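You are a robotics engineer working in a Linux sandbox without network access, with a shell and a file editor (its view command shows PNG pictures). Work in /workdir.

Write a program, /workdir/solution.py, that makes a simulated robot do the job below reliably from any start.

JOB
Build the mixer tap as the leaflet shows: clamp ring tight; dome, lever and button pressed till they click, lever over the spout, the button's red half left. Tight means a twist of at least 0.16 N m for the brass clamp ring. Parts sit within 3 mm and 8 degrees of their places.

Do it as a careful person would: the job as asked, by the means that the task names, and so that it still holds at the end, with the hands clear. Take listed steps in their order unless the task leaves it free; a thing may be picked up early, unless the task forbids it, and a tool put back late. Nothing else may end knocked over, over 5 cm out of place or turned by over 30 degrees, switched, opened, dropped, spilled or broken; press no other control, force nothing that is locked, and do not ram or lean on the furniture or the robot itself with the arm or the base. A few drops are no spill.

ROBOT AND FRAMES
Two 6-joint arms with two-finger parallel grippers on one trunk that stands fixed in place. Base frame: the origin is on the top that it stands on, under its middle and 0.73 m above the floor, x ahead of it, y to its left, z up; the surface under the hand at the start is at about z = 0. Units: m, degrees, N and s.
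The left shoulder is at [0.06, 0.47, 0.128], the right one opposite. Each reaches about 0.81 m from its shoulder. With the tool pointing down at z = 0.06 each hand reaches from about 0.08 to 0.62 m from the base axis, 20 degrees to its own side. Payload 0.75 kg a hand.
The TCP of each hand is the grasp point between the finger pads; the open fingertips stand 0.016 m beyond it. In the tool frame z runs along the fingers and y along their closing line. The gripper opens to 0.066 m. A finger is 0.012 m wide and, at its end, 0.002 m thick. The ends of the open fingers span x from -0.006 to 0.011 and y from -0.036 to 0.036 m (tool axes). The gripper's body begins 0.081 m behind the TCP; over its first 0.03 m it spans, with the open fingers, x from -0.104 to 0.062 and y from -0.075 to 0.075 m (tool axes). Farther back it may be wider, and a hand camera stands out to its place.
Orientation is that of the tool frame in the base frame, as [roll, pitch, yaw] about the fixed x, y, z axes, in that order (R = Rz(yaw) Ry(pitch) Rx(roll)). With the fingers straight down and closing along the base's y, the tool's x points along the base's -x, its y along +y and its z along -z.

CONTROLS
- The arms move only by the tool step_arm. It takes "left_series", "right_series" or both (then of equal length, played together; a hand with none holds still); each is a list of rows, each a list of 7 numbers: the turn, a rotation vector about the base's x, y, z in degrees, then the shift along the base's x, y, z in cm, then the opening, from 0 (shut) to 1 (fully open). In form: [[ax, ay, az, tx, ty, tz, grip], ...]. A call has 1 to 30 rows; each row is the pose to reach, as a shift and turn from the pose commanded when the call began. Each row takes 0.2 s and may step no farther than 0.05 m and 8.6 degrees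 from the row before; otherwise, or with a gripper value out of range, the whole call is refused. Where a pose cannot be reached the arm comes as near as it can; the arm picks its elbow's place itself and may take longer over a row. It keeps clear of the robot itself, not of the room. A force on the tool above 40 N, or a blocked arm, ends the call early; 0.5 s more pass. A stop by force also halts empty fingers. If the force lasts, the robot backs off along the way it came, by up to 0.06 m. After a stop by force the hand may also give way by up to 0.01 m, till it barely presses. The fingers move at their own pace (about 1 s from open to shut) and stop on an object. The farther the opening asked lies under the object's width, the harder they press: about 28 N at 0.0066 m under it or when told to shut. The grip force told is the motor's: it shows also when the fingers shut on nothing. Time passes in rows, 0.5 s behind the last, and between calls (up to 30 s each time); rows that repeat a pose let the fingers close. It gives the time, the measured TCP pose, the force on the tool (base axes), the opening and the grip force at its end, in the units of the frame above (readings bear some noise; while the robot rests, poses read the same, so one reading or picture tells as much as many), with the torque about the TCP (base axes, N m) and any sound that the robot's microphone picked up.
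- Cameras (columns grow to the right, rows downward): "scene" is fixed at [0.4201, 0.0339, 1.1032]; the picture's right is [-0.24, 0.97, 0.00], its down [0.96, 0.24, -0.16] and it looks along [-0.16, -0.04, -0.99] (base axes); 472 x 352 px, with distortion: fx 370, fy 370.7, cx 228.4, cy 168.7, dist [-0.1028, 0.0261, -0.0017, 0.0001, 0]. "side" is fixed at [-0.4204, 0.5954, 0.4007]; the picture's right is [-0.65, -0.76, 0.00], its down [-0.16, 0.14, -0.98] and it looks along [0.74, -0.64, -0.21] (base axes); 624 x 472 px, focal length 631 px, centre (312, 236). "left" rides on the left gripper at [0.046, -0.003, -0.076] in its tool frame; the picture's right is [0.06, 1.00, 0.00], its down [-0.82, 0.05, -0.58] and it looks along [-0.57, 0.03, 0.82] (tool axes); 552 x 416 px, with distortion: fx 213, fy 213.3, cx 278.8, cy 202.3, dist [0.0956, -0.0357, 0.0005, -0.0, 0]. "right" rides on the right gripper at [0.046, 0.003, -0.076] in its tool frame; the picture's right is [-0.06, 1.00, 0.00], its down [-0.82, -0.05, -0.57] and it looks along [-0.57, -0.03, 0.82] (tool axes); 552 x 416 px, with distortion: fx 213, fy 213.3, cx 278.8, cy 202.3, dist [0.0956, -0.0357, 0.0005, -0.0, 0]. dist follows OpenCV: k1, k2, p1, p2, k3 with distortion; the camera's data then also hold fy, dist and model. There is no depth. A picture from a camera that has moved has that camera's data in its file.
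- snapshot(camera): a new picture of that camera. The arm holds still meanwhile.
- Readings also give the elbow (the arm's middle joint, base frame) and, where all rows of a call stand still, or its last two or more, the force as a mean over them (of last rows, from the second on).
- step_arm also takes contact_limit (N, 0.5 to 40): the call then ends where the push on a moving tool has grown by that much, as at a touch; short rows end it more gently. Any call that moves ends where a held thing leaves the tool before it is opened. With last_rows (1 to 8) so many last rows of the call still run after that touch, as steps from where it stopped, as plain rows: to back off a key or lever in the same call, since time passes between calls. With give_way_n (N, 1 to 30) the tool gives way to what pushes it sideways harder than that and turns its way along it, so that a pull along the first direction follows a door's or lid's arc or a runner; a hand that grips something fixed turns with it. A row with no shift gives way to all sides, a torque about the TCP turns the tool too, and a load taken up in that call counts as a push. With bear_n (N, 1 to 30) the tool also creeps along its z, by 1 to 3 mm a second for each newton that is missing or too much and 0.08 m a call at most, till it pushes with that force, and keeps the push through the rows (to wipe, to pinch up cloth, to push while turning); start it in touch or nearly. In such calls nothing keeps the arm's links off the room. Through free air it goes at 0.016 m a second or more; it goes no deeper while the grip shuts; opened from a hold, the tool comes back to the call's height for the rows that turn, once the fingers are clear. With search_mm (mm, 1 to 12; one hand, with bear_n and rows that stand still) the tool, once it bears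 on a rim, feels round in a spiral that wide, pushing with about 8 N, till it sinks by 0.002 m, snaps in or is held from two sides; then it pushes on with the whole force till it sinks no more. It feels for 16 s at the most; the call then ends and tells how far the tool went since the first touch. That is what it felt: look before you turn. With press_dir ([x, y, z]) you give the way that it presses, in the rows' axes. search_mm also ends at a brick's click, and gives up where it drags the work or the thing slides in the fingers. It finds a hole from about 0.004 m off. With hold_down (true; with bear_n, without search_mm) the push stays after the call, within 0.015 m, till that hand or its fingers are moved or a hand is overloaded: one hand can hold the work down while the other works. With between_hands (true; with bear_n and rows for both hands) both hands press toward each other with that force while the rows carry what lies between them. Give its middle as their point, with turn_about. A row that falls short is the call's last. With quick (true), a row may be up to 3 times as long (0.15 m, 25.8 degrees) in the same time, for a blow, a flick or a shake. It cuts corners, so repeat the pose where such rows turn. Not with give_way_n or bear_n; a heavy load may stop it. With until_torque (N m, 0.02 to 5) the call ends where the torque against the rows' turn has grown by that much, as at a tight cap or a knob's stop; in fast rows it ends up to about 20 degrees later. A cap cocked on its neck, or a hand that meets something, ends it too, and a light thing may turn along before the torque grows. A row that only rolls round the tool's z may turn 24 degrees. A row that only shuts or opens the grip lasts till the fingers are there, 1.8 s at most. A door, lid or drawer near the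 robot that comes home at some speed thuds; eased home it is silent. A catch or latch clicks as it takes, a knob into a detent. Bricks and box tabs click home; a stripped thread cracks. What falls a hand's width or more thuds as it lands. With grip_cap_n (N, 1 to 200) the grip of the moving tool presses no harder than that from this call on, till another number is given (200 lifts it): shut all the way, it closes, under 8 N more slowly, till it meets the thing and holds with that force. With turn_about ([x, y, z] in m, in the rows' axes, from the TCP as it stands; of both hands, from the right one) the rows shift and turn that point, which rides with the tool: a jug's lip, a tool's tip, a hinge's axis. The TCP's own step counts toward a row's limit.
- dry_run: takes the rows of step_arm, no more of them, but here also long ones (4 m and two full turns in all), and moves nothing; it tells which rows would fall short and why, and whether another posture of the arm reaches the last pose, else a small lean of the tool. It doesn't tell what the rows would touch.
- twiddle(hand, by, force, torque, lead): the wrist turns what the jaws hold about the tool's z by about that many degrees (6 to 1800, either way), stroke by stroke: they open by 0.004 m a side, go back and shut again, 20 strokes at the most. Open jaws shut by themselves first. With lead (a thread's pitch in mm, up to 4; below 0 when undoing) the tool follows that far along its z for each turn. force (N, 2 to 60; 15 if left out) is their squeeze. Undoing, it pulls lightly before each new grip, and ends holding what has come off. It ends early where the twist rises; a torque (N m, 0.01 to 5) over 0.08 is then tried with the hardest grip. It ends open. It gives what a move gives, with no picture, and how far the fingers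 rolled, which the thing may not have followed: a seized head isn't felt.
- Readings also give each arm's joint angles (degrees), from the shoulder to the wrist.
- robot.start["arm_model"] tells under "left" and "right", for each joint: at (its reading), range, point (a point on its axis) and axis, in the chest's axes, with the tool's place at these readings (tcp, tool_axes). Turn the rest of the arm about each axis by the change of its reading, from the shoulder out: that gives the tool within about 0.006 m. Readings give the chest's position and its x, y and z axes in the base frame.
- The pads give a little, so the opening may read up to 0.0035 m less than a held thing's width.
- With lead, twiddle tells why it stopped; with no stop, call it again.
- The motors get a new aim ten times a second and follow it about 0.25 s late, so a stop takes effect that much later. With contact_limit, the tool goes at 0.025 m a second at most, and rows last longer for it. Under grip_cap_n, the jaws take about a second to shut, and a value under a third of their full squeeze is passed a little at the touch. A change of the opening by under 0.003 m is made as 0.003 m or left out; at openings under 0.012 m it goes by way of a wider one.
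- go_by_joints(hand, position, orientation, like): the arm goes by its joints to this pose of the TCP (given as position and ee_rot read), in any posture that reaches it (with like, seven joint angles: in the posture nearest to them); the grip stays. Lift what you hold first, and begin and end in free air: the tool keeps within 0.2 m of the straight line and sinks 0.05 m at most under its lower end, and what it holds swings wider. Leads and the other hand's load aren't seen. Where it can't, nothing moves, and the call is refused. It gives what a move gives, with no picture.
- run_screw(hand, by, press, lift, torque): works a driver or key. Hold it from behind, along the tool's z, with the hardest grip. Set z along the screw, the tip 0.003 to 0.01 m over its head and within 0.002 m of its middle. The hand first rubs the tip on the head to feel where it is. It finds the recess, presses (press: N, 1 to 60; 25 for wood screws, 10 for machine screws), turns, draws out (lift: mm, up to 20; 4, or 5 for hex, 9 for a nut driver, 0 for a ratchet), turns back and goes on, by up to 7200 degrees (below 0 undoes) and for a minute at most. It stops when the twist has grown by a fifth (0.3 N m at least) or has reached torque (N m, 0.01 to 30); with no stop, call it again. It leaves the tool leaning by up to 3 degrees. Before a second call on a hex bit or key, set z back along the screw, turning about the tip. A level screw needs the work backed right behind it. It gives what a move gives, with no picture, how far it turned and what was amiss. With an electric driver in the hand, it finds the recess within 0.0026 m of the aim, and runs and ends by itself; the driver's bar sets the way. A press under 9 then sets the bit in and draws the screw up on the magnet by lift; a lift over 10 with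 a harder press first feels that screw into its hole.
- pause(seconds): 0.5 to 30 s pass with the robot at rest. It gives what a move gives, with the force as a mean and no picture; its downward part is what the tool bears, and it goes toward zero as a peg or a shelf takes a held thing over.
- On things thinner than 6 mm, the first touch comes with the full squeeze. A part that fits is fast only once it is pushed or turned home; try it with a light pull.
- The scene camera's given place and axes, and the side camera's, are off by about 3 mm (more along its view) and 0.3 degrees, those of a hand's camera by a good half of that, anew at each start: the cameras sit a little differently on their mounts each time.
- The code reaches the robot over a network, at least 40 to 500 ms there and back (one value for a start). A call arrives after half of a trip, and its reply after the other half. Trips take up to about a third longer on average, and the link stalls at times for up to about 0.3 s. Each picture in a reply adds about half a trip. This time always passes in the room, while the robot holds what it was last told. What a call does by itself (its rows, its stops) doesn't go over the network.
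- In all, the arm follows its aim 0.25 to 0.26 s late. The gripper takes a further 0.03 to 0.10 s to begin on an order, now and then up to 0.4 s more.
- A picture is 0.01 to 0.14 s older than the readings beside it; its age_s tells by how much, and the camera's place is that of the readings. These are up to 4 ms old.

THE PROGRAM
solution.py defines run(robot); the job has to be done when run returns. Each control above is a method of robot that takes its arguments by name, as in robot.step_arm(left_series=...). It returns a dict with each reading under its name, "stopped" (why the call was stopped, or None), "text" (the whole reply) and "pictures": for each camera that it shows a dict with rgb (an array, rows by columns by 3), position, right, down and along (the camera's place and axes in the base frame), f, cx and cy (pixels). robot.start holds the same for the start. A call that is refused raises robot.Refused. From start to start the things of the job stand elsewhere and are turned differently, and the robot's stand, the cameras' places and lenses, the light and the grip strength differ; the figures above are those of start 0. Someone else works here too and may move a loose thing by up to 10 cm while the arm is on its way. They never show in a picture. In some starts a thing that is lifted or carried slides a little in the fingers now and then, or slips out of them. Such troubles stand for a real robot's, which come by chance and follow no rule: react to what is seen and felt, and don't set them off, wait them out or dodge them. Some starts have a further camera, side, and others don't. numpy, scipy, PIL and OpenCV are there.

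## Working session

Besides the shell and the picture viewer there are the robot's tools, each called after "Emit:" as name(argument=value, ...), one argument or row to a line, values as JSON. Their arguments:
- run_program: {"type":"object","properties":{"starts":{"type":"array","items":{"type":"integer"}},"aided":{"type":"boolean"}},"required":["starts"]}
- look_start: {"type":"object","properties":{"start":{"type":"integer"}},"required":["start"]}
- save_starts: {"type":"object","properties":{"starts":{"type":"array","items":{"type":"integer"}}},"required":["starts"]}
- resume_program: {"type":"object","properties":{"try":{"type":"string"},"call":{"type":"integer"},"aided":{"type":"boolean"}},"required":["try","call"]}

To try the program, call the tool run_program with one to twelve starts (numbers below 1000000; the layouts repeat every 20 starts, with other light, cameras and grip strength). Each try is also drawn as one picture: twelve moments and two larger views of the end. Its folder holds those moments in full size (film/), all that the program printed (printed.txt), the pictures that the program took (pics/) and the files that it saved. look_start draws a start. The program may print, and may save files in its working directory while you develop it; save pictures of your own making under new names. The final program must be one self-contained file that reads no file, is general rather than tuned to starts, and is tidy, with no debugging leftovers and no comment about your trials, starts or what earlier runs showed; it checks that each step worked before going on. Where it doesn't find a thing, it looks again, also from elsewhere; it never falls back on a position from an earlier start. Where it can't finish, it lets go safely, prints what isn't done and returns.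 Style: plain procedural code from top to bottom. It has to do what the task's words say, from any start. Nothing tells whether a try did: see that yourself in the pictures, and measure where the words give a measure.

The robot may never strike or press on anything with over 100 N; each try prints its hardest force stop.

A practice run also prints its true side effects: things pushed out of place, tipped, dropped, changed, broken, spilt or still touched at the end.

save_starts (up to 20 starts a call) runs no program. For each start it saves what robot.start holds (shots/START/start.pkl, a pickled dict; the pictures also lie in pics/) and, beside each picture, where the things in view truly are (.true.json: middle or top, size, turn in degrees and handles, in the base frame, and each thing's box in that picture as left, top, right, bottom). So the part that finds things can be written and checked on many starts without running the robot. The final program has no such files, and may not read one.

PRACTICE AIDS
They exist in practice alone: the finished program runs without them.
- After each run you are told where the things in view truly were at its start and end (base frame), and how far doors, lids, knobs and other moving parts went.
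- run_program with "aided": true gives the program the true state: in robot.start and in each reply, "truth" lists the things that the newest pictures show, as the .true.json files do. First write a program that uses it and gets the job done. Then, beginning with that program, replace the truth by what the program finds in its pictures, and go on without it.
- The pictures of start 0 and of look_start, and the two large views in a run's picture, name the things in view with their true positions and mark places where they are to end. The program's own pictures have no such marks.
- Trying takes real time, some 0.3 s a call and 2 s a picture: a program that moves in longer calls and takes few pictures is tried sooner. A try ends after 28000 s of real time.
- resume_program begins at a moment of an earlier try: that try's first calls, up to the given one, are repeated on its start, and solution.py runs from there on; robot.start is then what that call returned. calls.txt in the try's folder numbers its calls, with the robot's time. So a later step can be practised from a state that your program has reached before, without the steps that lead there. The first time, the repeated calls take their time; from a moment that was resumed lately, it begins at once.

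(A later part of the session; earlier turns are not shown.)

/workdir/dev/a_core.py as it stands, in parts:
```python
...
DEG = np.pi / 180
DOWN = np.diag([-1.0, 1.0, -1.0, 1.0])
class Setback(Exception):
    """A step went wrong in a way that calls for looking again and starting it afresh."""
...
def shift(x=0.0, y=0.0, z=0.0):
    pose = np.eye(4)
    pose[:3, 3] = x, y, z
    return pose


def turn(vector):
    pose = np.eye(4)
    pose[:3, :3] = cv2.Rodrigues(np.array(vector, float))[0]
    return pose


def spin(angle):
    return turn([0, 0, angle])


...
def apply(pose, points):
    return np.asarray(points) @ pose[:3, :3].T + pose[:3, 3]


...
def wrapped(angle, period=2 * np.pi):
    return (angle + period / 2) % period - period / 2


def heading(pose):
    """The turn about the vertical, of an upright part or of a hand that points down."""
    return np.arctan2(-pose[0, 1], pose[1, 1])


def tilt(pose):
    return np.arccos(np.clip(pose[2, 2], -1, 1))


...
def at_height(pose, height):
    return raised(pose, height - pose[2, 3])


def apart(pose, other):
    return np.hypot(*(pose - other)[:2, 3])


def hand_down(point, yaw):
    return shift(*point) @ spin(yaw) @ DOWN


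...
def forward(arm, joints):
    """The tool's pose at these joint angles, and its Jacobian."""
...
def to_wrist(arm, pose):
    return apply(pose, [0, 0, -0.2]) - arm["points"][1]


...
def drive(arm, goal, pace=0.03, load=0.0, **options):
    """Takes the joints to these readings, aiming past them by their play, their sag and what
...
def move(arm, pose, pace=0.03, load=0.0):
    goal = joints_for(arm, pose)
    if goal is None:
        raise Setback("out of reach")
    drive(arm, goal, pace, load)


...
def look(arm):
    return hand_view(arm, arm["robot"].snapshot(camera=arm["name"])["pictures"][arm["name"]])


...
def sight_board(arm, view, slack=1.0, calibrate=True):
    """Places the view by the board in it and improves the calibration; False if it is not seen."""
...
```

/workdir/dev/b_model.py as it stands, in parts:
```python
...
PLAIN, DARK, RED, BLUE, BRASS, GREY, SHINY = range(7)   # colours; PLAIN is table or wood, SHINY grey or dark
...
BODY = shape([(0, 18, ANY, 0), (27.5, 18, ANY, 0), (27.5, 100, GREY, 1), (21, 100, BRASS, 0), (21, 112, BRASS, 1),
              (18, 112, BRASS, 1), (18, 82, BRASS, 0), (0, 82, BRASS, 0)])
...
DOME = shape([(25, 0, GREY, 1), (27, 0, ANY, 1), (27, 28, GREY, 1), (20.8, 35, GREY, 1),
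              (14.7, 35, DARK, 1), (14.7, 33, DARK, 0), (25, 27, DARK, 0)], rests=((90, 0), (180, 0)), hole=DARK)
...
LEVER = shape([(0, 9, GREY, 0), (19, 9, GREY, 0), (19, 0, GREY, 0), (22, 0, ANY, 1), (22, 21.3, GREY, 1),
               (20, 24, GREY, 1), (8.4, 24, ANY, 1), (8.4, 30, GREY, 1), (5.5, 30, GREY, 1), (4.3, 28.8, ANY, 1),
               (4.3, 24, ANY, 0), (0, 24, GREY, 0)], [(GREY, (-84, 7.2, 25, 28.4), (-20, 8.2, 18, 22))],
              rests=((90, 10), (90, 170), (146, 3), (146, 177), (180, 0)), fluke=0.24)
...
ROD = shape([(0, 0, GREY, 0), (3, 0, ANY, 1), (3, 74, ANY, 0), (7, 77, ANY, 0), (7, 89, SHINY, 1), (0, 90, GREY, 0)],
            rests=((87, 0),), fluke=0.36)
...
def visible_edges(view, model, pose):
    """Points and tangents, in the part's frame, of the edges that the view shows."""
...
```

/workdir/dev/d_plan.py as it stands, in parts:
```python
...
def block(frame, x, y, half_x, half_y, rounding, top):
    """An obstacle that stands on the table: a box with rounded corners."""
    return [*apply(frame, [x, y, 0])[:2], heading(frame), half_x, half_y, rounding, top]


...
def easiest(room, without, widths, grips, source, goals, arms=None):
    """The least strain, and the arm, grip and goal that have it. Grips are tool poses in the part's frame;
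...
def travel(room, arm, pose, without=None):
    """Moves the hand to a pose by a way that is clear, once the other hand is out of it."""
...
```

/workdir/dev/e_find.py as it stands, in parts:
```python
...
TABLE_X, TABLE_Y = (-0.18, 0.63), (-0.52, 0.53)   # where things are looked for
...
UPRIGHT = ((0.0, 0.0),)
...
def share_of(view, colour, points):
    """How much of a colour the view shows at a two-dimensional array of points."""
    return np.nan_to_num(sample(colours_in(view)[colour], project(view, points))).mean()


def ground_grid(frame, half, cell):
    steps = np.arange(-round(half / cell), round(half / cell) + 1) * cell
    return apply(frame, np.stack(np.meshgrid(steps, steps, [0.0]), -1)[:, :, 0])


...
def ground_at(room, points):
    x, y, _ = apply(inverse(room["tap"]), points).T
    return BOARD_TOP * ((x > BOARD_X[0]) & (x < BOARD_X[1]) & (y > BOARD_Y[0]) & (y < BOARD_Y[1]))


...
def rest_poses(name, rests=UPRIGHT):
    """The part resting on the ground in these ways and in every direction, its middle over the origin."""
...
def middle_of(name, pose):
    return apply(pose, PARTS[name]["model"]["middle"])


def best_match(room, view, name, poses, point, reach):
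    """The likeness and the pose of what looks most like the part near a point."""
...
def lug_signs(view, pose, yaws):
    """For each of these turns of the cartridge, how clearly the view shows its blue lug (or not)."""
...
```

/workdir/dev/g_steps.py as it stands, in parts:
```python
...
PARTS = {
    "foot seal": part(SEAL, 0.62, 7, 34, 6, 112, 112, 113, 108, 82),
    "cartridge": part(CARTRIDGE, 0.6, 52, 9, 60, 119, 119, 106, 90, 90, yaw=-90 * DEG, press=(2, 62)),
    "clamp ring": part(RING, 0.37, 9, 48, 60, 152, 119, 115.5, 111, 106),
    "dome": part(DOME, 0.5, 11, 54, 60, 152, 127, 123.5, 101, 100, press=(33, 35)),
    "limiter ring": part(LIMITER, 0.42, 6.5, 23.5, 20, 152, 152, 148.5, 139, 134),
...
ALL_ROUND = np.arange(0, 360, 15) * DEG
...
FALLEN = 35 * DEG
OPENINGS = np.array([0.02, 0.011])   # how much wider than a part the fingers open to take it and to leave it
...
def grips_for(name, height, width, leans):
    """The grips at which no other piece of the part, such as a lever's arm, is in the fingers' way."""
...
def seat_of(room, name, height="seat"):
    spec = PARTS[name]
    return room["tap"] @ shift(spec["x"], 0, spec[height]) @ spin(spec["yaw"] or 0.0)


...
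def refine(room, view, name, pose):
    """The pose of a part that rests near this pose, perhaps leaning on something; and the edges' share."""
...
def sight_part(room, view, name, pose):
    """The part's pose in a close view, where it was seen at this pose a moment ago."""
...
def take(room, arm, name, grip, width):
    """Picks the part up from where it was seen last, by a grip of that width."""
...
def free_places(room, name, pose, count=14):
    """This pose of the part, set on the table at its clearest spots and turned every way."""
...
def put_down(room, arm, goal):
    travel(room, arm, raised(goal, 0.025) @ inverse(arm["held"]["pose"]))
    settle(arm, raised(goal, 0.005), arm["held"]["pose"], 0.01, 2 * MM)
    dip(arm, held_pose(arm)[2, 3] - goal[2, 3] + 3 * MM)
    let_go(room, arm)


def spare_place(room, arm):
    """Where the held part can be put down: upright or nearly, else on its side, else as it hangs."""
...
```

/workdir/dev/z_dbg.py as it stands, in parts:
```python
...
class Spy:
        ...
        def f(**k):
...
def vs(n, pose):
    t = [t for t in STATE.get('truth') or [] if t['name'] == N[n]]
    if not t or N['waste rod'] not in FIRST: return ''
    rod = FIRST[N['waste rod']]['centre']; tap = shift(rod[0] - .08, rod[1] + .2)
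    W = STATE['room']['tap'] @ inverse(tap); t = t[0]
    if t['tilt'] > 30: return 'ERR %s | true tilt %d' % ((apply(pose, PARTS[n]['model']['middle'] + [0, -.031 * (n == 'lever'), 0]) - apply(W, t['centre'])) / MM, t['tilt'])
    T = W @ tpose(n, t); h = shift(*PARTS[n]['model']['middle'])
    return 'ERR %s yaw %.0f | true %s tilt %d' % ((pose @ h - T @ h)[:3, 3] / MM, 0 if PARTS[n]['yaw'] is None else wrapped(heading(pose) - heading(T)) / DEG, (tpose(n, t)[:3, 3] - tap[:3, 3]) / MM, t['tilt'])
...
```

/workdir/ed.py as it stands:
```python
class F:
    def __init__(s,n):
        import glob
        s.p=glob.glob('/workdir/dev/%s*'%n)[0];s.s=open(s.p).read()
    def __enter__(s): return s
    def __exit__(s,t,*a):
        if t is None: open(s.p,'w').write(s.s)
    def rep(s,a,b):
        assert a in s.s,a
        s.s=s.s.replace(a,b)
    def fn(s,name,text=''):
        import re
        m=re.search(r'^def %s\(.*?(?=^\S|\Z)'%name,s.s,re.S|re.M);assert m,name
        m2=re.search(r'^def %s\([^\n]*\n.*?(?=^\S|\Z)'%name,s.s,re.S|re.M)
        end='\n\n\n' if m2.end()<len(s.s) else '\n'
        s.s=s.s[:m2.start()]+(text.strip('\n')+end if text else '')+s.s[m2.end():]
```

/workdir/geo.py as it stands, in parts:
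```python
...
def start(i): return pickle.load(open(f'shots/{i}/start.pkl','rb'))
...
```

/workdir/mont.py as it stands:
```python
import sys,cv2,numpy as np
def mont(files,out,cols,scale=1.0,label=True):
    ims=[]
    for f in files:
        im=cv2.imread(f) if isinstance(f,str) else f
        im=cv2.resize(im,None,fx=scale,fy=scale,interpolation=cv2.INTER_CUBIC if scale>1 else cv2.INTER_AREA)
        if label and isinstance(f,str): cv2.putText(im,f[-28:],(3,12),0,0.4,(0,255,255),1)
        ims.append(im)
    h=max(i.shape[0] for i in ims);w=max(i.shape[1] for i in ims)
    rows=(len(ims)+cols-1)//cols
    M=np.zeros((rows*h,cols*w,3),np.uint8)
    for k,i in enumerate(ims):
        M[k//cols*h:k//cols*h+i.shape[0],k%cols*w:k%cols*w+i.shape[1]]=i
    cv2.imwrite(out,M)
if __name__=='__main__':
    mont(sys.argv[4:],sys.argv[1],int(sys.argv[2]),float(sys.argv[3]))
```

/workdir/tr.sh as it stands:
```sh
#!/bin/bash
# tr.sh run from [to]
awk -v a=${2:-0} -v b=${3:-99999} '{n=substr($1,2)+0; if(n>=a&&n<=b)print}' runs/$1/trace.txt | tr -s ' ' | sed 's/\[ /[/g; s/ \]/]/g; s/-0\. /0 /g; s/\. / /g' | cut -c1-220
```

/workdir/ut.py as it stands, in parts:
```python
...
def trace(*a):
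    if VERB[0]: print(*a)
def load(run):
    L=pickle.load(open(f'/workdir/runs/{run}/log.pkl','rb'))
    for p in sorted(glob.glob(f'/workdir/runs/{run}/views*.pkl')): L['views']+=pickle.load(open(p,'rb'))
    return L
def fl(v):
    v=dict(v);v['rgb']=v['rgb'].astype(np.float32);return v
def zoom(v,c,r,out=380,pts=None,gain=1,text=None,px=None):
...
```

View /workdir/v/m.png

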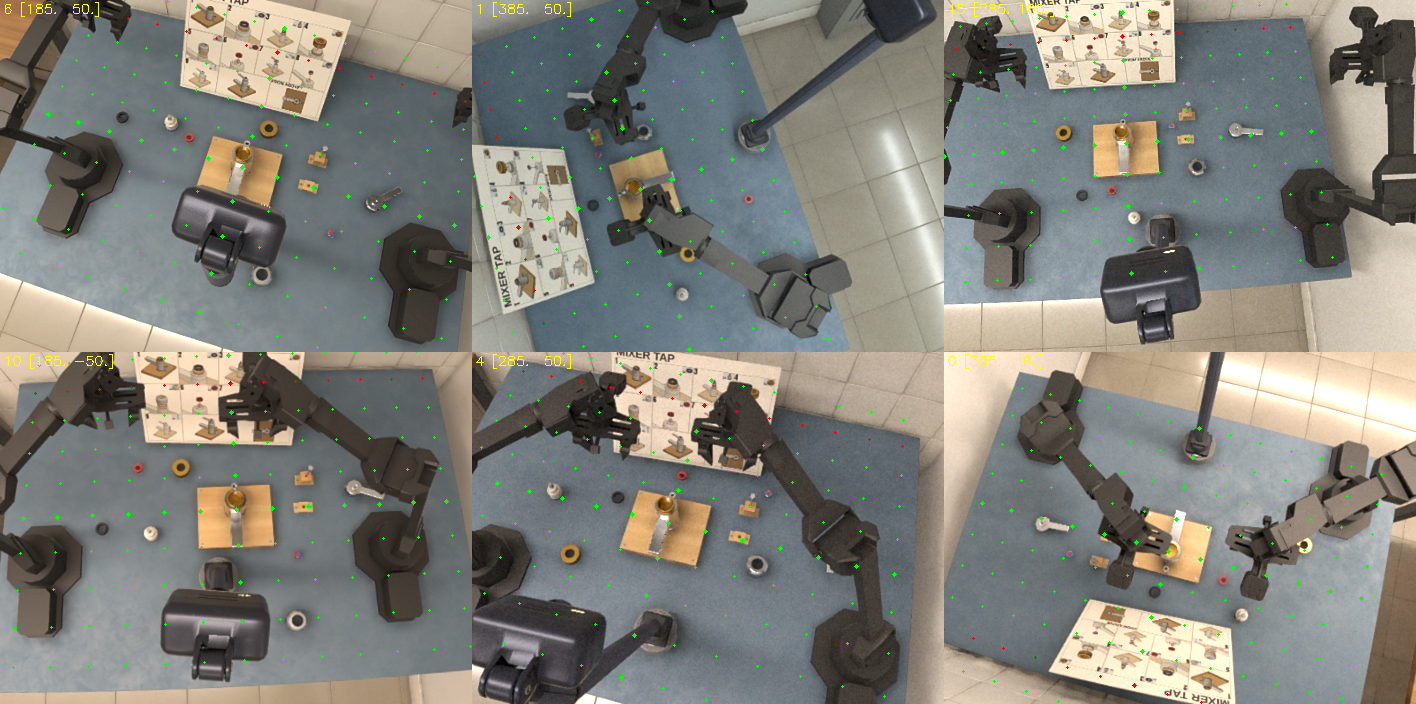

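```bash
cd /workdir && ./tr.sh 028_start123 374 515 | grep -v plan | cut -c1-150; echo;  ./tr.sh 028_start126 490 550 | grep -v plan | cut -c1-150
```

```text
[374] STEP button
[377] inspect button 0.0 0.625 0.64 tilt 0.0073 ERR [0 -0.6 -0.] yaw 0 | true [124 -125 0.] tilt 0
[377] inspect button 45.0 0.319 0.43 tilt 45.0 ERR [2.2 -0.8 0.8] yaw 65 | true [124 -125 0.] tilt 0
[379] sight 0.654 0.658 ERR [-0.4 0 -0.] yaw -0 | true [124 -125 0.] tilt 0
[383] sight 0.723 0.703 ERR [-0.7 0 0.] yaw -0 | true [124 -125 0.] tilt 0
[386] sight 0.741 0.721 ERR [-0.5 0 0.1] yaw 0 | true [124 -125 0.] tilt 0
[389] held 0.692 [0.1 0.4 2.6 0.2 0.1 0.7] ERR [-0.5 0 1.1] yaw -0 | true [123 -124 41.] tilt 0
[392] held 0.734 [0.1 -0.3 2.8 -0.1 0 0.7] ERR [-0.1 -0.8 1.4] yaw -1 | true [0 2 183.] tilt 0
[394] held 0.667 [0 -0.2 3.4 -0.4 0.1 0.4] ERR [0.2 -0.2 2.1] yaw -0 | true [1 0 170.] tilt 1
[394] guide 0.675 [-0.3 -0.3] ERR [0.1 -0.2 0.1] yaw 0 | true [0 -0.5 135.] tilt 0
[400] held 0.676 [0 0 0.7 -0.4 0 -0.1] ERR [0.3 -0.3 2.6] yaw -0 | true [0 3 165.] tilt 1
[400] dip 0.1677 4.5
[405] held 0.694 [0 0.1 0.8 -0.4 0.1 0.2] ERR [0 -0.4 2.6] yaw -1 | true [1 0 166.5] tilt 1
[405] guide 0.687 [-0.2 -0.3] ERR [0.2 -0.2 0.1] yaw 0 | true [0 -0.5 135.] tilt 0
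[414] held 0.676 [-0.1 0.1 0.8 -0.3 0.1 0.2] ERR [-0.3 -0.1 2.] yaw -0 | true [1 2 165.] tilt 1
[414] dip 0.1674 5.7
[419] held 0.703 [0 0.1 0.7 -0.4 0 0.2] ERR [0.3 -0.2 2.5] yaw 0 | true [-1 0 166.] tilt 1
[419] guide 0.692 [-0.2 -0.2] ERR [0.1 -0.7 0.1] yaw -0 | true [0 0 135.] tilt 0
[427] held 0.667 [0 0 0.8 -0.5 0 0.2] ERR [0 -0.5 2.4] yaw 0 | true [3 2 165.] tilt 1
[427] dip 0.1679 9.5
[428] held 0.685 [0 0 0.8 -0.5 0 0.3] ERR [0.2 -0.5 2.7] yaw -0 | true [3 2 165.] tilt 1
[428] guide 0.662 [-0.3 -0.1] ERR [0.1 -0.6 0.1] yaw -0 | true [0 0 135.] tilt 0
[429] held 0.694 [-0.1 0.1 0.8 -0.4 0.1 0.4] ERR [0 -0.4 2.5] yaw 0 | true [3 2 165.] tilt 1
[429] dip 0.1679 9.5
[435] held 0.685 [0 0 0.6 -0.5 0.1 0.3] ERR [0.4 -0.5 2.6] yaw -0 | true [-2 1 167.5] tilt 1
[435] guide 0.685 [-0.1 -0.3] ERR [0.2 -0.2 0.1] yaw 0 | true [0 -0.5 135.] tilt 0
[448] held 0.703 [0 -0.1 0.6 -0.6 0 0.4] ERR [-0.2 -0.4 2.7] yaw 0 | true [1 0 163.] tilt 1
[448] dip 0.1655 5.1
[452] held 0.658 [0 0 0.6 -0.4 0.1 0.3] ERR [0.2 0.2 2.8] yaw -0 | true [0 1 167.] tilt 0
[452] guide 0.63 [0.1 0.4] ERR [0.5 -0.1 0.1] yaw 0 | true [0 0 135.] tilt 0
[465] held 0.649 [0 0 0.7 -0.4 0 0.4] ERR [-0.4 -0.3 2.4] yaw -1 | true [1 1 160.5] tilt 1
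[465] dip 0.1632 6.8
[467] sunk 0.1649
[472] on tap 0.796 0.673 [0.7 0.2 3 -0.1 -0.1 -10.7] ERR [0.7 0.2 1.] yaw 0 | true [0 0 161.] tilt 0
[474] sight 0.0 0.77 ERR [0.9 0.3 1.1] yaw 0 | true [0 0 161.] tilt 0
[476] sight 0.01 0.796 ERR [0.9 0.5 1.1] yaw 0 | true [0 0 161.] tilt 0
[482] sight 0.0049 0.673 ERR [0.9 0.5 1.1] yaw 0 | true [0 0 161.] tilt 0
[485] held 0.781 [0.2 0 -0.2 -0.2 0 4.3] ERR [1 0.4 1.4] yaw 1 | true [0 1 177.] tilt 0
[487] held 0.724 [0 0 0.2 -0.2 -0.1 0.] ERR [0.6 0.7 1.6] yaw 0 | true [0 0 185.] tilt 1
[490] held 0.619 [0 0 0.6 -0.4 -0.1 0.2] ERR [0 0.4 2.4] yaw 0 | true [0 1 167.5] tilt 2
[490] guide 0.616 [0.2 0.6] ERR [0.6 0.2 0.1] yaw 2 | true [0 0 135.] tilt 0
[496] held 0.724 [0.1 0.1 0.6 -0.1 -0.2 0.4] ERR [1 0.1 2.3] yaw 1 | true [0 0 160.5] tilt 3
[496] dip 0.163 4.3
[497] sunk 0.1631
[501] on tap 0.8 0.759 [0.8 0 3.6 0.1 0.1 -0.4] ERR [0.8 -0.1 1.6] yaw -0 | true [0 0 161.] tilt 0
[513] >> step_arm heard: snap
[514] pressed 0.1605 3
[515] STEP waste rod

[490] STEP button
[493] inspect button 0.0 0.627 0.737 tilt 0.0072 ERR [1.3 -2.5 0.] yaw -0 | true [-113 -276 0.] tilt 0
[493] inspect button 45.0 0.537 0.617 tilt 45.0 ERR [4.4 2 0.8] yaw 1 | true [-113 -276 0.] tilt 0
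[495] sight 0.728 0.712 ERR [2.6 -3.6 -0.] yaw -1 | true [-113 -276 0.] tilt 0
[497] sight 0.774 0.777 ERR [3 -3.8 0.] yaw -1 | true [-113 -276 0.] tilt 0
[502] sight 0.796 0.696 ERR [2.9 -3.7 0.] yaw -0 | true [-113 -276 0.] tilt 0
[505] held 0.66 [0 0 -1 0 0 -0.6] ERR [2 -2.6 -0.2] yaw -1 | true [-113 -277 45.] tilt 1
[508] held 0.712 [0.2 -0.1 -1.2 0.1 -0.1 -0.9] ERR [-0.1 -0.3 0.3] yaw -0 | true [2 0 186.] tilt 1
[514] held 0.689 [0.2 0 -0.7 0.2 -0.1 -0.6] ERR [-0.5 -0.5 1.] yaw 0 | true [1 1 168.] tilt 2
[514] guide 0.729 [-0.4 0.4] ERR [-0.3 -1 0.] yaw 1 | true [0 0.9 135.] tilt 0
[526] held 0.67 [0.1 0 -0.8 0.1 -0.1 -0.5] ERR [-0.1 -0.6 0.9] yaw -0 | true [0 0 160.5] tilt 3
[526] dip 0.1612 1.3
[527] sunk 0.1613
[533] on tap 0.797 0.699 [-0.3 -0.1 3.2 0.1 -0.1 5.7] ERR [-0.3 -0.1 1.2] yaw -0 | true [0 0 161.] tilt 0
[547] >> step_arm heard: snap
[549] pressed 0.1604 3
[550] STEP waste rod
```

```bash
cd /workdir && ./tr.sh 028_start130 135 300 | grep -v plan | cut -c1-130 | head -50; echo;  ./tr.sh 028_start138 250 312 | grep -v plan | cut -c1-130
```

```text
[135] sight 0.848 0.76 ERR [-1.2 0 0.6] yaw 0 | true [126 144 0.] tilt 0
[138] held 0.795 [-0.2 -0.2 0.1 0.4 -0.2 -0.] ERR [-1.3 0.3 0.6] yaw 0 | true [125 144 42.5] tilt 1
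[141] held 0.795 [-0.1 0.2 -0.1 -0.3 -0.2 0.] ERR [-0.3 0.5 1.] yaw 0 | true [-2 -1 173.5] tilt 2
[144] held 0.643 [-0.1 0.5 -0.1 0.2 -0.3 -0.] ERR [-0.2 0.4 0.8] yaw 0 | true [0 0 123.] tilt 2
[144] guide 0.747 [0.1 -1.6] ERR [0.7 -1.5 -1.9] yaw 0 | true [-0.5 -1 92.] tilt 0
[157] held 0.673 [-0.1 0.4 -0.1 0.1 -0.2 -0.] ERR [0 0.6 0.7] yaw 0 | true [1 -4 118.] tilt 1
[157] dip 0.1188 4.2
[161] held 0.696 [-0.1 0.4 -0.1 0.2 -0.4 -0.] ERR [0 0 1.2] yaw 0 | true [0 -3 121.5] tilt 1
[161] guide 0.814 [-0.2 0.6] ERR [0.4 -0.3 -0.6] yaw 1 | true [-0.5 0 90.5] tilt 1
[174] held 0.637 [-0.1 0.4 -0.2 0.1 -0.3 -0.] ERR [-0.2 0.4 1.] yaw 0 | true [0 -1 115.] tilt 2
[174] dip 0.1162 8.9
[179] held 0.655 [-0.1 0.4 -0.2 0.2 -0.3 -0.] ERR [-0.7 0.2 0.7] yaw 0 | true [-1 0 124.5] tilt 2
[179] guide 0.75 [0.1 0.1] ERR [-0.3 -0.8 -0.] yaw 0 | true [0.5 0 90.] tilt 0
[194] held 0.643 [-0.1 0.5 -0.2 0.2 -0.2 -0.] ERR [-0.5 0.2 1.] yaw 0 | true [1 -1 115.5] tilt 3
[194] dip 0.1167 6.2
[197] held 0.655 [-0.1 0.4 -0.2 0.1 -0.2 -0.] ERR [0.1 0.6 0.8] yaw 0 | true [1 -2 121.5] tilt 2
[197] guide 0.7 [0.2 -0.2] ERR [-0.2 -1.1 -0.] yaw -1 | true [0.5 0 90.] tilt 0
[211] held 0.649 [-0.1 0.4 -0.2 0.2 -0.3 -0.] ERR [-0.7 0.5 0.4] yaw 0 | true [0 -1 115.5] tilt 3
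[211] dip 0.1163 3.5
[214] held 0.643 [-0.2 0.7 0 0.4 -0.1 -0.] ERR [0 0.6 1.2] yaw 0 | true [-2 -2 123.] tilt 1
[214] guide 0.634 [0.5 -0.8] ERR [0.1 -0.7 -0.5] yaw 1 | true [0.5 -0.9 90.5] tilt 1
[224] held 0.678 [0 0.4 -0.2 0.1 -0.3 -0.] ERR [-0.1 0.1 0.5] yaw 0 | true [0 -1 116.] tilt 2
[224] dip 0.1164 3.5
[228] held 0.69 [-0.2 0.5 -0.1 0.2 -0.3 -0.] ERR [-0.3 0.4 1.3] yaw 0 | true [1 -2 122.] tilt 1
[228] guide 0.658 [0.3 -0.6] ERR [-0.1 -1.6 -0.5] yaw 1 | true [0.5 0.1 90.5] tilt 1
[238] held 0.643 [-0.1 0.5 -0.2 0.1 -0.2 -0.] ERR [-0.5 0.1 0.9] yaw 0 | true [0 -3 117.] tilt 2
[238] dip 0.1182 6.8
[242] held 0.708 [-0.1 0.5 -0.1 0.2 -0.3 -0.] ERR [0.1 0.8 1.] yaw 0 | true [-1 -4 122.] tilt 1
[242] guide 0.688 [0.6 -0.2] ERR [0.1 -1.2 -0.5] yaw 3 | true [0.5 0.1 90.5] tilt 1
[256] held 0.632 [-0.1 0.4 -0.3 0.1 -0.3 -0.] ERR [0.2 0.5 0.5] yaw 0 | true [0 -1 115.5] tilt 3
[256] dip 0.1164 11.2
[261] held 0.637 [-0.1 0.5 -0.2 0.3 -0.3 -0.] ERR [-0.4 0.4 1.2] yaw 0 | true [3 1 123.5] tilt 2
[261] guide 0.595 [1.6 0.] ERR [1.1 -1 -0.5] yaw 4 | true [0.5 0.1 90.5] tilt 1
[272] held 0.649 [-0.1 0.4 -0.2 0.1 -0.2 -0.] ERR [-0.3 0.2 0.6] yaw 0 | true [0 -1 116.] tilt 2
[272] dip 0.1169 5.7
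[276] held 0.737 [-0.2 0.4 -0.2 0.1 -0.2 0.] ERR [-0.7 0.3 1.2] yaw 0 | true [0 -4 122.5] tilt 1
[276] guide 0.653 [0.6 -0.3] ERR [0.2 -1.3 -0.5] yaw 3 | true [0.5 0.1 90.5] tilt 1
[293] held 0.509 [-0.1 0.2 0.3 0.6 0.2 0.] ERR [-0.4 0 1.4] yaw 0 | true [0 0 111.] tilt 0
[293] dip 0.1126 -1.4
[294] sunk 0.1128

[251] held 0.713 [-0.1 0.1 -0.3 -0.5 -0.7 0.] ERR [0 0.2 -0.4] yaw 0 | true [54 163 44.] tilt 0
[254] held 0.648 [0 0.1 -0.5 -0.3 0 0.] ERR [0 0.1 -0.8] yaw 0 | true [1 -3 176.] tilt 1
[256] held 0.648 [-0.1 -0.1 -0.8 -0.6 -0.1 0.] ERR [0.2 -0.5 -0.9] yaw 0 | true [0 0 159.5] tilt 1
[270] held 0.676 [-0.1 -0.1 -0.7 -0.3 -0.1 -0.] ERR [0.2 -0.7 -0.8] yaw 0 | true [-1 1 150.5] tilt 2
[270] dip 0.1497 4.7
[274] held 0.676 [0 -0.2 -1 -0.2 -0.2 -0.] ERR [0 -0.3 -1.2] yaw 0 | true [0 0 159.] tilt 1
[282] held 0.667 [0 -0.2 -0.8 -0.3 0 0.] ERR [-0.2 -0.7 -0.4] yaw 0 | true [0 1 149.5] tilt 2
[282] dip 0.1489 4.6
[285] held 0.75 [0 -0.2 -1 -0.1 -0.2 -0.] ERR [-0.4 -0.8 -1.1] yaw 0 | true [0 2 157.] tilt 1
[295] held 0.713 [-0.1 -0.2 -1 -0.2 -0.1 -0.] ERR [0.1 -0.3 -0.9] yaw 0 | true [1 -1 149.5] tilt 2
[295] dip 0.1486 5.7
[298] held 0.697 [0.1 -0.1 -0.8 -0.1 -0.3 -0.] ERR [0.4 -0.9 -0.8] yaw 0 | true [1 0 156.5] tilt 1
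[306] held 0.685 [-0.1 -0.1 -0.6 -0.6 -0.1 0.] ERR [-0.4 -0.1 -0.1] yaw 0 | true [0 0 147.5] tilt 2
[306] dip 0.1471 -1.7
[308] sunk 0.1348
[312] on tap 0.791 0.675 [-0.8 0.7 3.4 -0.3 0 0.] ERR [-0.8 0.7 3.4] yaw 0 | true [0 0 134.] tilt 0
[312] STEP lever
```

```bash
cd /workdir && cat lg.py; python3 lg.py 028_start138 262 284 | cut -c1-170; echo; python3 lg.py 028_start130 166 176 | cut -c1-170; python3 lg.py 028_start130 204 212 | cut -c1-170;  python3 lg.py 028_start130 286 294 | cut -c1-170
```

```text
from ut import *
a=sys.argv;L=load(a[1])['log']
for l in L:
    if not int(a[2])<=l[0]<=int(a[3]): continue
    if l[1]=='snapshot': print(l[0],'snap');continue
    h='left' if 'left_series' in l[2] else 'right';r=l[3];rows=np.array(l[2].get(h+'_series',[[0]*7]))
    print(l[0],h[0],r['time_s'],len(rows),'d',rows[-1,3:6]*10,'rz %.0f'%rows[-1,2],'p',np.array(r[h+'_position'])*1000,'F',r[h+'_contact_force'],'w',r[h+'_width'],r[h+'_grip_force'],r.get('heard',''))
262 l 461.9 1 d [-0.8  1.5 -0. ] rz 0 p [285.7  48.9 174.7] F [1.9, -3.9, 0.2] w 0.0227 17.7 
263 l 463.0 1 d [-0.   0.1 -0. ] rz -0 p [285.7  49.  174.7] F [1.7, -3.7, 1.1] w 0.0227 17.9 
264 l 465.0 6 d [  0.6  -1.1 -10.9] rz 0 p [284.4  50.3 174.2] F [-1.8, 2.9, -0.7] w 0.0227 18.4 
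265 l 466.2 2 d [ 0.1 -0.2 -2.2] rz 0 p [284.2  50.2 174.2] F [0.6, -0.8, 1.8] w 0.0227 18.3 
266 l 467.4 2 d [ 0.1 -0.2 -2.2] rz -0 p [284.1  49.7 171.5] F [-0.5, 0.3, 0.4] w 0.0227 17.9 
267 l 468.7 2 d [ 0.1 -0.2 -2.1] rz 0 p [284.4  49.3 169.9] F [-0.6, 0.0, 1.3] w 0.0227 18.1 
268 l 469.9 2 d [ 0.1 -0.2 -2.1] rz 0 p [284.4  49.4 168.2] F [0.2, 2.1, 2.1] w 0.0227 18.0 
269 l 471.2 2 d [ 0.1 -0.2 -2.1] rz 0 p [284.4  49.4 168.2] F [1.2, -0.8, 4.7] w 0.0227 17.8 
270 snap
271 l 473.2 3 d [ 1.2  0.2 19.5] rz -0 p [286.2  48.6 170.6] F [1.9, -3.8, 0.1] w 0.0227 17.9 
272 l 474.2 1 d [-1.9  0.9  3.9] rz -0 p [285.3  50.4 171.9] F [0.7, -0.4, -2.4] w 0.0227 18.1 
273 l 475.2 1 d [ 0.5 -1.4  2.8] rz 0 p [285.1  49.5 175.5] F [0.4, -1.5, -1.2] w 0.0227 18.3 
274 snap
275 l 477.0 2 d [ -0.3   0.5 -12.8] rz -0 p [284.6  49.1 176.3] F [-0.1, -0.9, 1.7] w 0.0227 18.3 
276 l 478.1 1 d [ 1.4  0.8 -2.7] rz 0 p [285.4  50.  174.3] F [-1.8, 2.0, -0.9] w 0.0227 17.6 
277 l 479.3 2 d [ 0.1 -0.2 -2.1] rz 0 p [285.4  50.  174.2] F [-0.2, 1.2, 0.8] w 0.0227 18.4 
278 l 480.5 2 d [ 0.1 -0.2 -2.1] rz 0 p [285.   50.9 170.6] F [-1.6, 3.1, -1.0] w 0.0227 18.7 
279 l 481.7 2 d [ 0.2 -0.3 -3.2] rz -0 p [285.   50.3 169.2] F [-0.7, 1.0, 0.9] w 0.0227 18.4 
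280 l 483.0 2 d [ 0.1 -0.2 -2.2] rz 0 p [285.3  50.  168.9] F [0.4, 0.5, 1.1] w 0.0227 17.7 
281 l 484.2 2 d [ 0.1 -0.2 -2.1] rz -0 p [285.3  49.1 167.4] F [-1.2, 0.2, 4.6] w 0.0227 17.5 
282 snap
283 l 486.2 3 d [-0.9  1.7 16.8] rz 0 p [285.3  49.3 166.9] F [2.9, -5.0, -0.7] w 0.0227 18.4 
284 l 487.2 1 d [-0.4  0.7  6.8] rz 0 p [284.7  50.3 174.5] F [2.8, -4.1, 0.9] w 0.0227 18.4 

166 l 254.8 1 d [-1.5 -0.7 -1.4] rz 0 p [174.7 -62.1 151.3] F [0.5, 1.8, -0.7] w 0.047 28.5 
167 l 255.6 1 d [-0.9  1.9 -1.8] rz -0 p [172.6 -61.7 149.1] F [-0.8, 2.9, -1.6] w 0.047 28.9 
168 l 256.4 1 d [ 2.2 -1.4  0.3] rz 0 p [173.9 -62.  149.2] F [-1.4, 2.8, -1.2] w 0.047 29.0 
169 l 257.5 2 d [ 0.  -0.1 -2. ] rz 0 p [174.3 -62.9 148.7] F [1.4, -0.9, 0.6] w 0.047 29.3 
170 l 258.5 2 d [ 0.  -0.1 -2. ] rz -0 p [174.  -62.2 144.4] F [-0.7, 4.3, -0.4] w 0.047 28.9 
171 l 259.8 3 d [ 0.  -0.2 -4.2] rz 0 p [174.1 -62.2 143.2] F [-0.5, 4.9, 1.2] w 0.047 29.0 
172 l 260.6 1 d [ 0.  -0.1 -1.8] rz -0 p [174.1 -62.2 143.2] F [-1.2, 3.2, 2.1] w 0.047 28.9 
173 l 261.5 1 d [ 0.  -0.1 -1.8] rz -0 p [174.1 -62.4 143.2] F [-1.2, 4.7, 8.9] w 0.047 28.6 
174 snap
175 l 263.1 3 d [-0.7  2.6 19.9] rz -0 p [173.9 -61.4 142.9] F [0.1, -1.7, -1.5] w 0.047 28.7 
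176 l 263.9 1 d [ 0.3 -0.9  7. ] rz -0 p [174.3 -61.6 147.1] F [-0.3, -0.8, -2.0] w 0.047 29.4 
204 l 289.5 2 d [ 0.  -0.1 -2. ] rz 0 p [173.5 -62.3 149.9] F [-0.6, -0.9, -0.1] w 0.047 28.2 
205 l 290.5 2 d [ 0.  -0.1 -2. ] rz 0 p [173.1 -61.4 149.6] F [-1.3, 2.8, -0.4] w 0.047 29.1 
206 l 291.8 2 d [ 0.  -0.1 -2. ] rz 0 p [173.5 -62.4 149.7] F [-0.2, 0.4, 1.1] w 0.047 28.9 
207 l 292.8 2 d [ 0.  -0.1 -2. ] rz -0 p [173.  -61.6 146.1] F [-1.4, 4.6, -1.6] w 0.047 29.1 
208 l 293.9 2 d [ 0.  -0.1 -3. ] rz 0 p [173.2 -61.9 144.7] F [-0.7, 3.7, -0.6] w 0.047 28.7 
209 l 294.9 2 d [ 0.  -0.1 -2. ] rz -0 p [173.4 -62.3 144. ] F [-0.3, 0.9, 0.2] w 0.047 29.2 
210 l 296.0 2 d [ 0.  -0.1 -2. ] rz 0 p [173.6 -62.2 143.2] F [-1.1, 5.4, 3.5] w 0.047 28.9 
211 snap
212 l 297.5 3 d [-0.6  0.4 18.6] rz -0 p [174.2 -62.2 141. ] F [0.6, -0.3, -1.4] w 0.0468 28.2 
286 l 368.1 2 d [ 0.  -0.1 -2. ] rz -0 p [172.7 -60.  150.6] F [-0.2, 2.7, 0.1] w 0.0468 28.7 
287 l 369.1 2 d [ 0.  -0.1 -2. ] rz 0 p [172.9 -60.4 149. ] F [-0.7, 1.7, 0.0] w 0.0468 29.1 
288 l 370.2 2 d [ 0.  -0.1 -2. ] rz 0 p [172.7 -59.9 146.1] F [-1.2, 2.8, -1.3] w 0.0468 28.6 
289 l 371.2 2 d [ 0.  -0.1 -2. ] rz -0 p [172.6 -59.8 145. ] F [-0.9, 3.7, -0.4] w 0.0468 28.5 
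290 l 372.3 2 d [ 0.  -0.1 -2. ] rz -0 p [173.4 -60.2 141.7] F [-0.4, 4.9, -1.5] w 0.0468 28.9 
291 l 373.3 2 d [ 0.  -0.1 -3.2] rz -0 p [173.3 -60.6 140.8] F [-0.4, 2.6, 0.4] w 0.0468 29.0 
292 l 374.2 1 d [ 0.  -0.1 -1.7] rz -0 p [173.9 -61.4 138.9] F [-0.5, 2.6, -1.4] w 0.047 28.8 
293 snap
294 l 375.7 3 d [2.  0.2 4.5] rz 0 p [174.  -61.4 139. ] F [0.3, 1.5, -3.1] w 0.0468 29.2 
```

```bash
cd /workdir && grep -h "on tap" runs/02[48]_*/trace.txt | grep -E "true \[ *(49|50|51)" | awk '{printf "%s/%s  ", $4, $5}'; echo; cat > t10.py <<'E'
from ut import *
ims=[]
for run in ('028_start124','028_start121','028_start138','028_start122'):
    L=load(run);room=L['rooms']['waste rod'][1]
    calls=[int(l.split(']')[0][1:]) for l in open(f'runs/{run}/trace.txt') if 'on tap' in l and int(l.split(']')[0][1:])>L['rooms']['waste rod'][0]]
    V=[V for V in L['views'] if V['call']==calls[0]][0];v=fl(V['view']);arm=V['arm'];sight_board(arm,v)
    p=seat_of(room,'waste rod');pts,_=visible_edges(v,ROD,p)
    ims.append(zoom(v,apply(p,[0,0,.07]),.05,340,pts=[apply(p,pts)]))
mont(ims,'v/m.png',4,1)
E
python3 t10.py
```

```text
0.899/0.594  0.639/0.438  0.785/0.627  0.576/0.385  0.855/0.472  0.809/0.968  0.63/0.302  0.853/0.354  0.697/0.24  0.971/0.415  0.682/0.26  0.962/0.384  0.746/0.479  0.661/0.417  0.818/0.976  0.773/0.281  
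```

View /workdir/v/m.png

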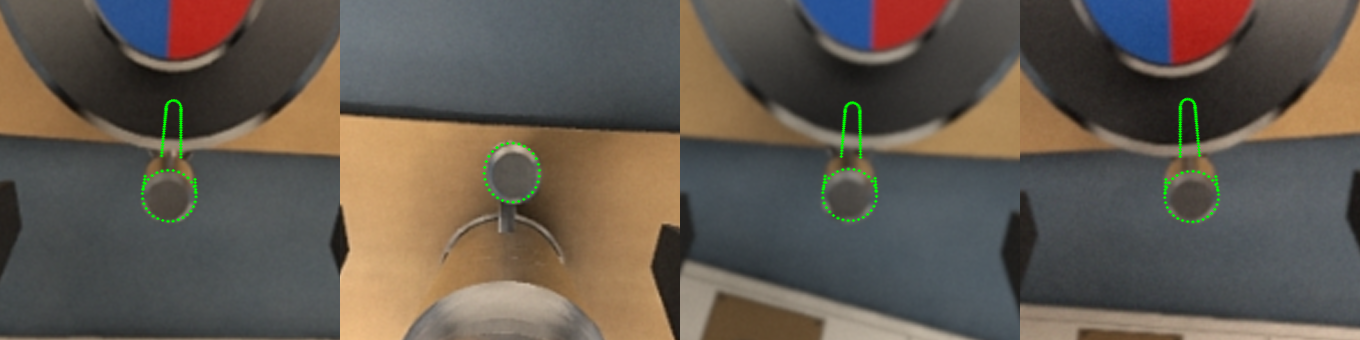

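```bash
cd /workdir && cp -r dev old/dev_028 && python3 - <<'E'
from ed import F
with F('a_') as f:
    f.fn('way_between','''
def way_between(arm, first, last, count):
    """Poses from one posture to another: the wrist swings round the shoulder and the TCP rises evenly."""
    ends = [forward(arm, joints)[0] for joints in (first, last)]
    radii = [np.hypot(*to_wrist(arm, end)[:2]) for end in ends]
    poses = []
    for share in np.linspace(0, 1, count + 1):
        blend = np.array([1 - share, share])
        pose = forward(arm, blend @ [first, last])[0]
        away = to_wrist(arm, pose)[:2]
        pose[:2, 3] += away * (blend @ radii / np.hypot(*away) - 1)
        poses.append(at_height(pose, blend @ [end[2, 3] for end in ends]))
    return poses
''')
    f.rep("def drive(arm, goal, pace=0.03,","def drive(arm, goal, pace=0.022,")
    f.rep("def move(arm, pose, pace=0.03, load=0.0):","def move(arm, pose, pace, load=0.0):")
with F('d_') as f:
    f.rep('''    """The board, the spout, the body and the rod's tube."""''','''    """The board, the spout, the body, the rod's tube, and the wall behind the table."""''')
    f.rep("block(tap, 0.05, 0, 0, 0, 0.007, 0.06)]","block(tap, 0.05, 0, 0, 0, 0.007, 0.06),\n            block(tap, 1.4, 0, 1, 9, 0, 9)]")
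with F('e_') as f:
    f.rep("TABLE_X, TABLE_Y = (-0.18, 0.63), (-0.52, 0.53)   # where things are looked for","TABLE_X, TABLE_Y = (-0.35, 0.3), (-0.52, 0.53)   # where things are looked for, in the tap's frame")
    f.fn('sightings','''
def sightings(room, view, name, rests=UPRIGHT):
    """What may be the part, resting in one of these ways, anywhere in the view: the likeliest first."""
    found, poses, eye = [], rest_poses(name, rests), view["pose"]
    for x in np.arange(*TABLE_X, 0.08):
        for y in np.arange(*TABLE_Y, 0.08):
            spot = room["tap"] @ shift(x, y)
            shown, table = (share_of(view, key, ground_grid(spot, 0.06, 0.003)) for key in (PLAIN, "table"))
            if shown > 0.002 and apart(spot, eye) < 1.3 * eye[2, 3] and (table > 0.1 or ground_at(room, spot[:3, 3])):
                found.append(best_match(room, view, name, poses, spot[:3, 3], 0.041))
    return sorted((one for one in found if one[0] > 0.12), key=lambda one: -one[0])
''')
with F('g_') as f:
    f.fn('look_at','''
def look_at(room, point, distance=0.12, leans=(0, 18, 35)):
    """A view of a point, if it can be from another side than before, and the arm that has taken it."""
    used = [yaw for spot, yaw in room["looks"] if np.linalg.norm(spot - point) < 0.03]
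    for unlike in np.array([70, 40, 20, -1]) * DEG:
        yaws = [yaw for yaw in ALL_ROUND if all(abs(wrapped(yaw - old)) > unlike for old in used)]
        poses = [hand_down([0, 0, 0], yaw) @ turn([0, -lean * DEG, 0]) @ shift(0.3 * distance - 0.02, 0, -distance)
                 for lean in leans for yaw in yaws]
        least, arm, pose, _ = easiest(room, None, 0.066, poses, None, [(shift(*point), 0)])
        if least < (4 if unlike > 0 else np.inf):
            room["looks"].append((point, heading(pose)))
            arm["grip"] = 1.0
            travel(room, arm, shift(*point) @ pose)
            return look(arm), arm
    raise Setback("no hand can get a look at it")
''')
    f.rep('''    spots = [np.array([x, y, 0]) for x in (-0.1, 0.1, 0.28, 0.46) for y in (-0.35, -0.14, 0.14, 0.35)]''',
          '''    spots = [apply(room["tap"], [x, y, 0]) for x in (-0.29, -0.09, 0.11) for y in (-0.36, -0.14, 0.14, 0.36)]''')
    f.fn('find_lug','''
def find_lug(room, pose):
    """The cartridge's pose with its true turn, for which a hand goes round it till the lug shows; else None."""
    turns = np.arange(0, 360, 3) * DEG
    signs, room["looks"] = 0 * turns, []
    for leans in [(18, 30)] * 4 + [(0, 18)] * 3:
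        view = look_at(room, middle_of("cartridge", pose), 0.1, leans)[0]
        pose = room["places"]["cartridge"] = sight_part(room, view, "cartridge", pose)
        signs += ndimage.uniform_filter1d(lug_signs(view, pose, turns), 3, mode="wrap")
        pose = pose @ spin(turns[signs.argmax()] - heading(pose))
        rival = signs[np.abs(wrapped(turns - heading(pose))) > 35 * DEG].max()
        trace("lug", signs.max(), rival, vs("cartridge", pose))
        if signs.max() > max(0.45, rival + 0.35):
            return refine(room, view, "cartridge", pose)[0]
    return None
''')
    f.rep('''    view, arm = look_at(room, middle_of(name, resting), 0.04 + spec["model"]["middle"][2], (0, -15, 15, -30))
    sight_board(arm, view)
    view["in the way"] = [(BODY, room["tap"])]
''','''    screens = [(BODY, room["tap"])]
    if name == "waste rod":   # from the spout's side the lever hides it
        room["looks"].append((middle_of(name, resting), heading(room["tap"])))
        screens += [(DOME, room["places"]["dome"]), (LEVER, room["places"]["lever"])]
    view, arm = look_at(room, middle_of(name, resting), 0.04 + spec["model"]["middle"][2], (0, -15, 15, -30))
    sight_board(arm, view)
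    view["in the way"] = screens
''')
    f.fn('set_upright','''
def set_upright(room, name):
    """Takes a fallen part with the hand leaning one way and puts it down leaning the other way. An
    upturned part cannot be turned far enough in one go, and is laid on its side."""
    pose, spec = room["places"][name], PARTS[name]
    height, width = (0.026, 0.035) if name == "cartridge" else (spec["pad"], spec["width"])
    goals = free_places(room, name, np.eye(4))
    if tilt(pose) > UPTURNED:
        height, goals = min(height, 2 * spec["model"]["middle"][2] - 0.0075), []
    arm, grip, goal, _ = choose_way(room, name, width, righting_grips(name, pose, height, width), goals, 12)
    take(room, arm, name, grip, width)
    put_down(room, arm, spare_place(room, arm) if goal is None or tilt(goal) < FALLEN else goal)
''')
    f.fn('stopover','')
    f.rep('''def set_upright(room, name):''','''def righting_grips(name, pose, height, width):
    """Grips of a fallen part, about whose closing line it can be turned up: from those with the hand
    leaning far over, its camera on top, to those from straight above."""
    grips = grips_for(name, height, width, tilt(pose) - np.array([46, 40, 33, 20, 0]) * DEG)
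    return [grip for grip in grips if abs((pose @ grip)[2, 1]) < (0.6 if name == "lever" else 0.2)
            and (pose @ grip)[2, 0] > -0.1 and (name != "lever" or tilt(pose) < UPTURNED or grip[1, 2] > -0.01)]


def choose_way(room, name, width, grips, goals, bearable):
    """The arm, the grip and the goal to move the part with; and whether that is one of these goals, or
    only a spot from which it is handier. Without goals, a grip is wanted in which the hand leans far."""
    pose, widths = room["places"][name], width + OPENINGS

    def onward(place, grips=grips, arms=None):
        if goals:
            return easiest(room, name, widths, grips, (place, 0.05), goals, arms)
        leaning = [grip for grip in grips if tilt(place @ grip @ DOWN) > 30 * DEG]
        return *easiest(room, name, widths, leaning, (place, 0.05), [(place, 0.05)], arms)[:3], None
    return onward


def set_upright(room, name):''')
E
python3 - <<'E'
import pickle,numpy as np
S=pickle.load(open('/workdir/shots/0/start.pkl','rb'));m=S['arm_model']['left'];print(m['point'][:2],m['range'])
E
```

```text
[[0.06, 0.47, -0.048], [0.06, 0.47, 0.0]] [[-175.0, 175.0], [-104.0, 70.0], [0.0, 0.0], [2.0, 178.0], [-175.0, 175.0], [-105.0, 126.0], [-175.0, 175.0]]
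```

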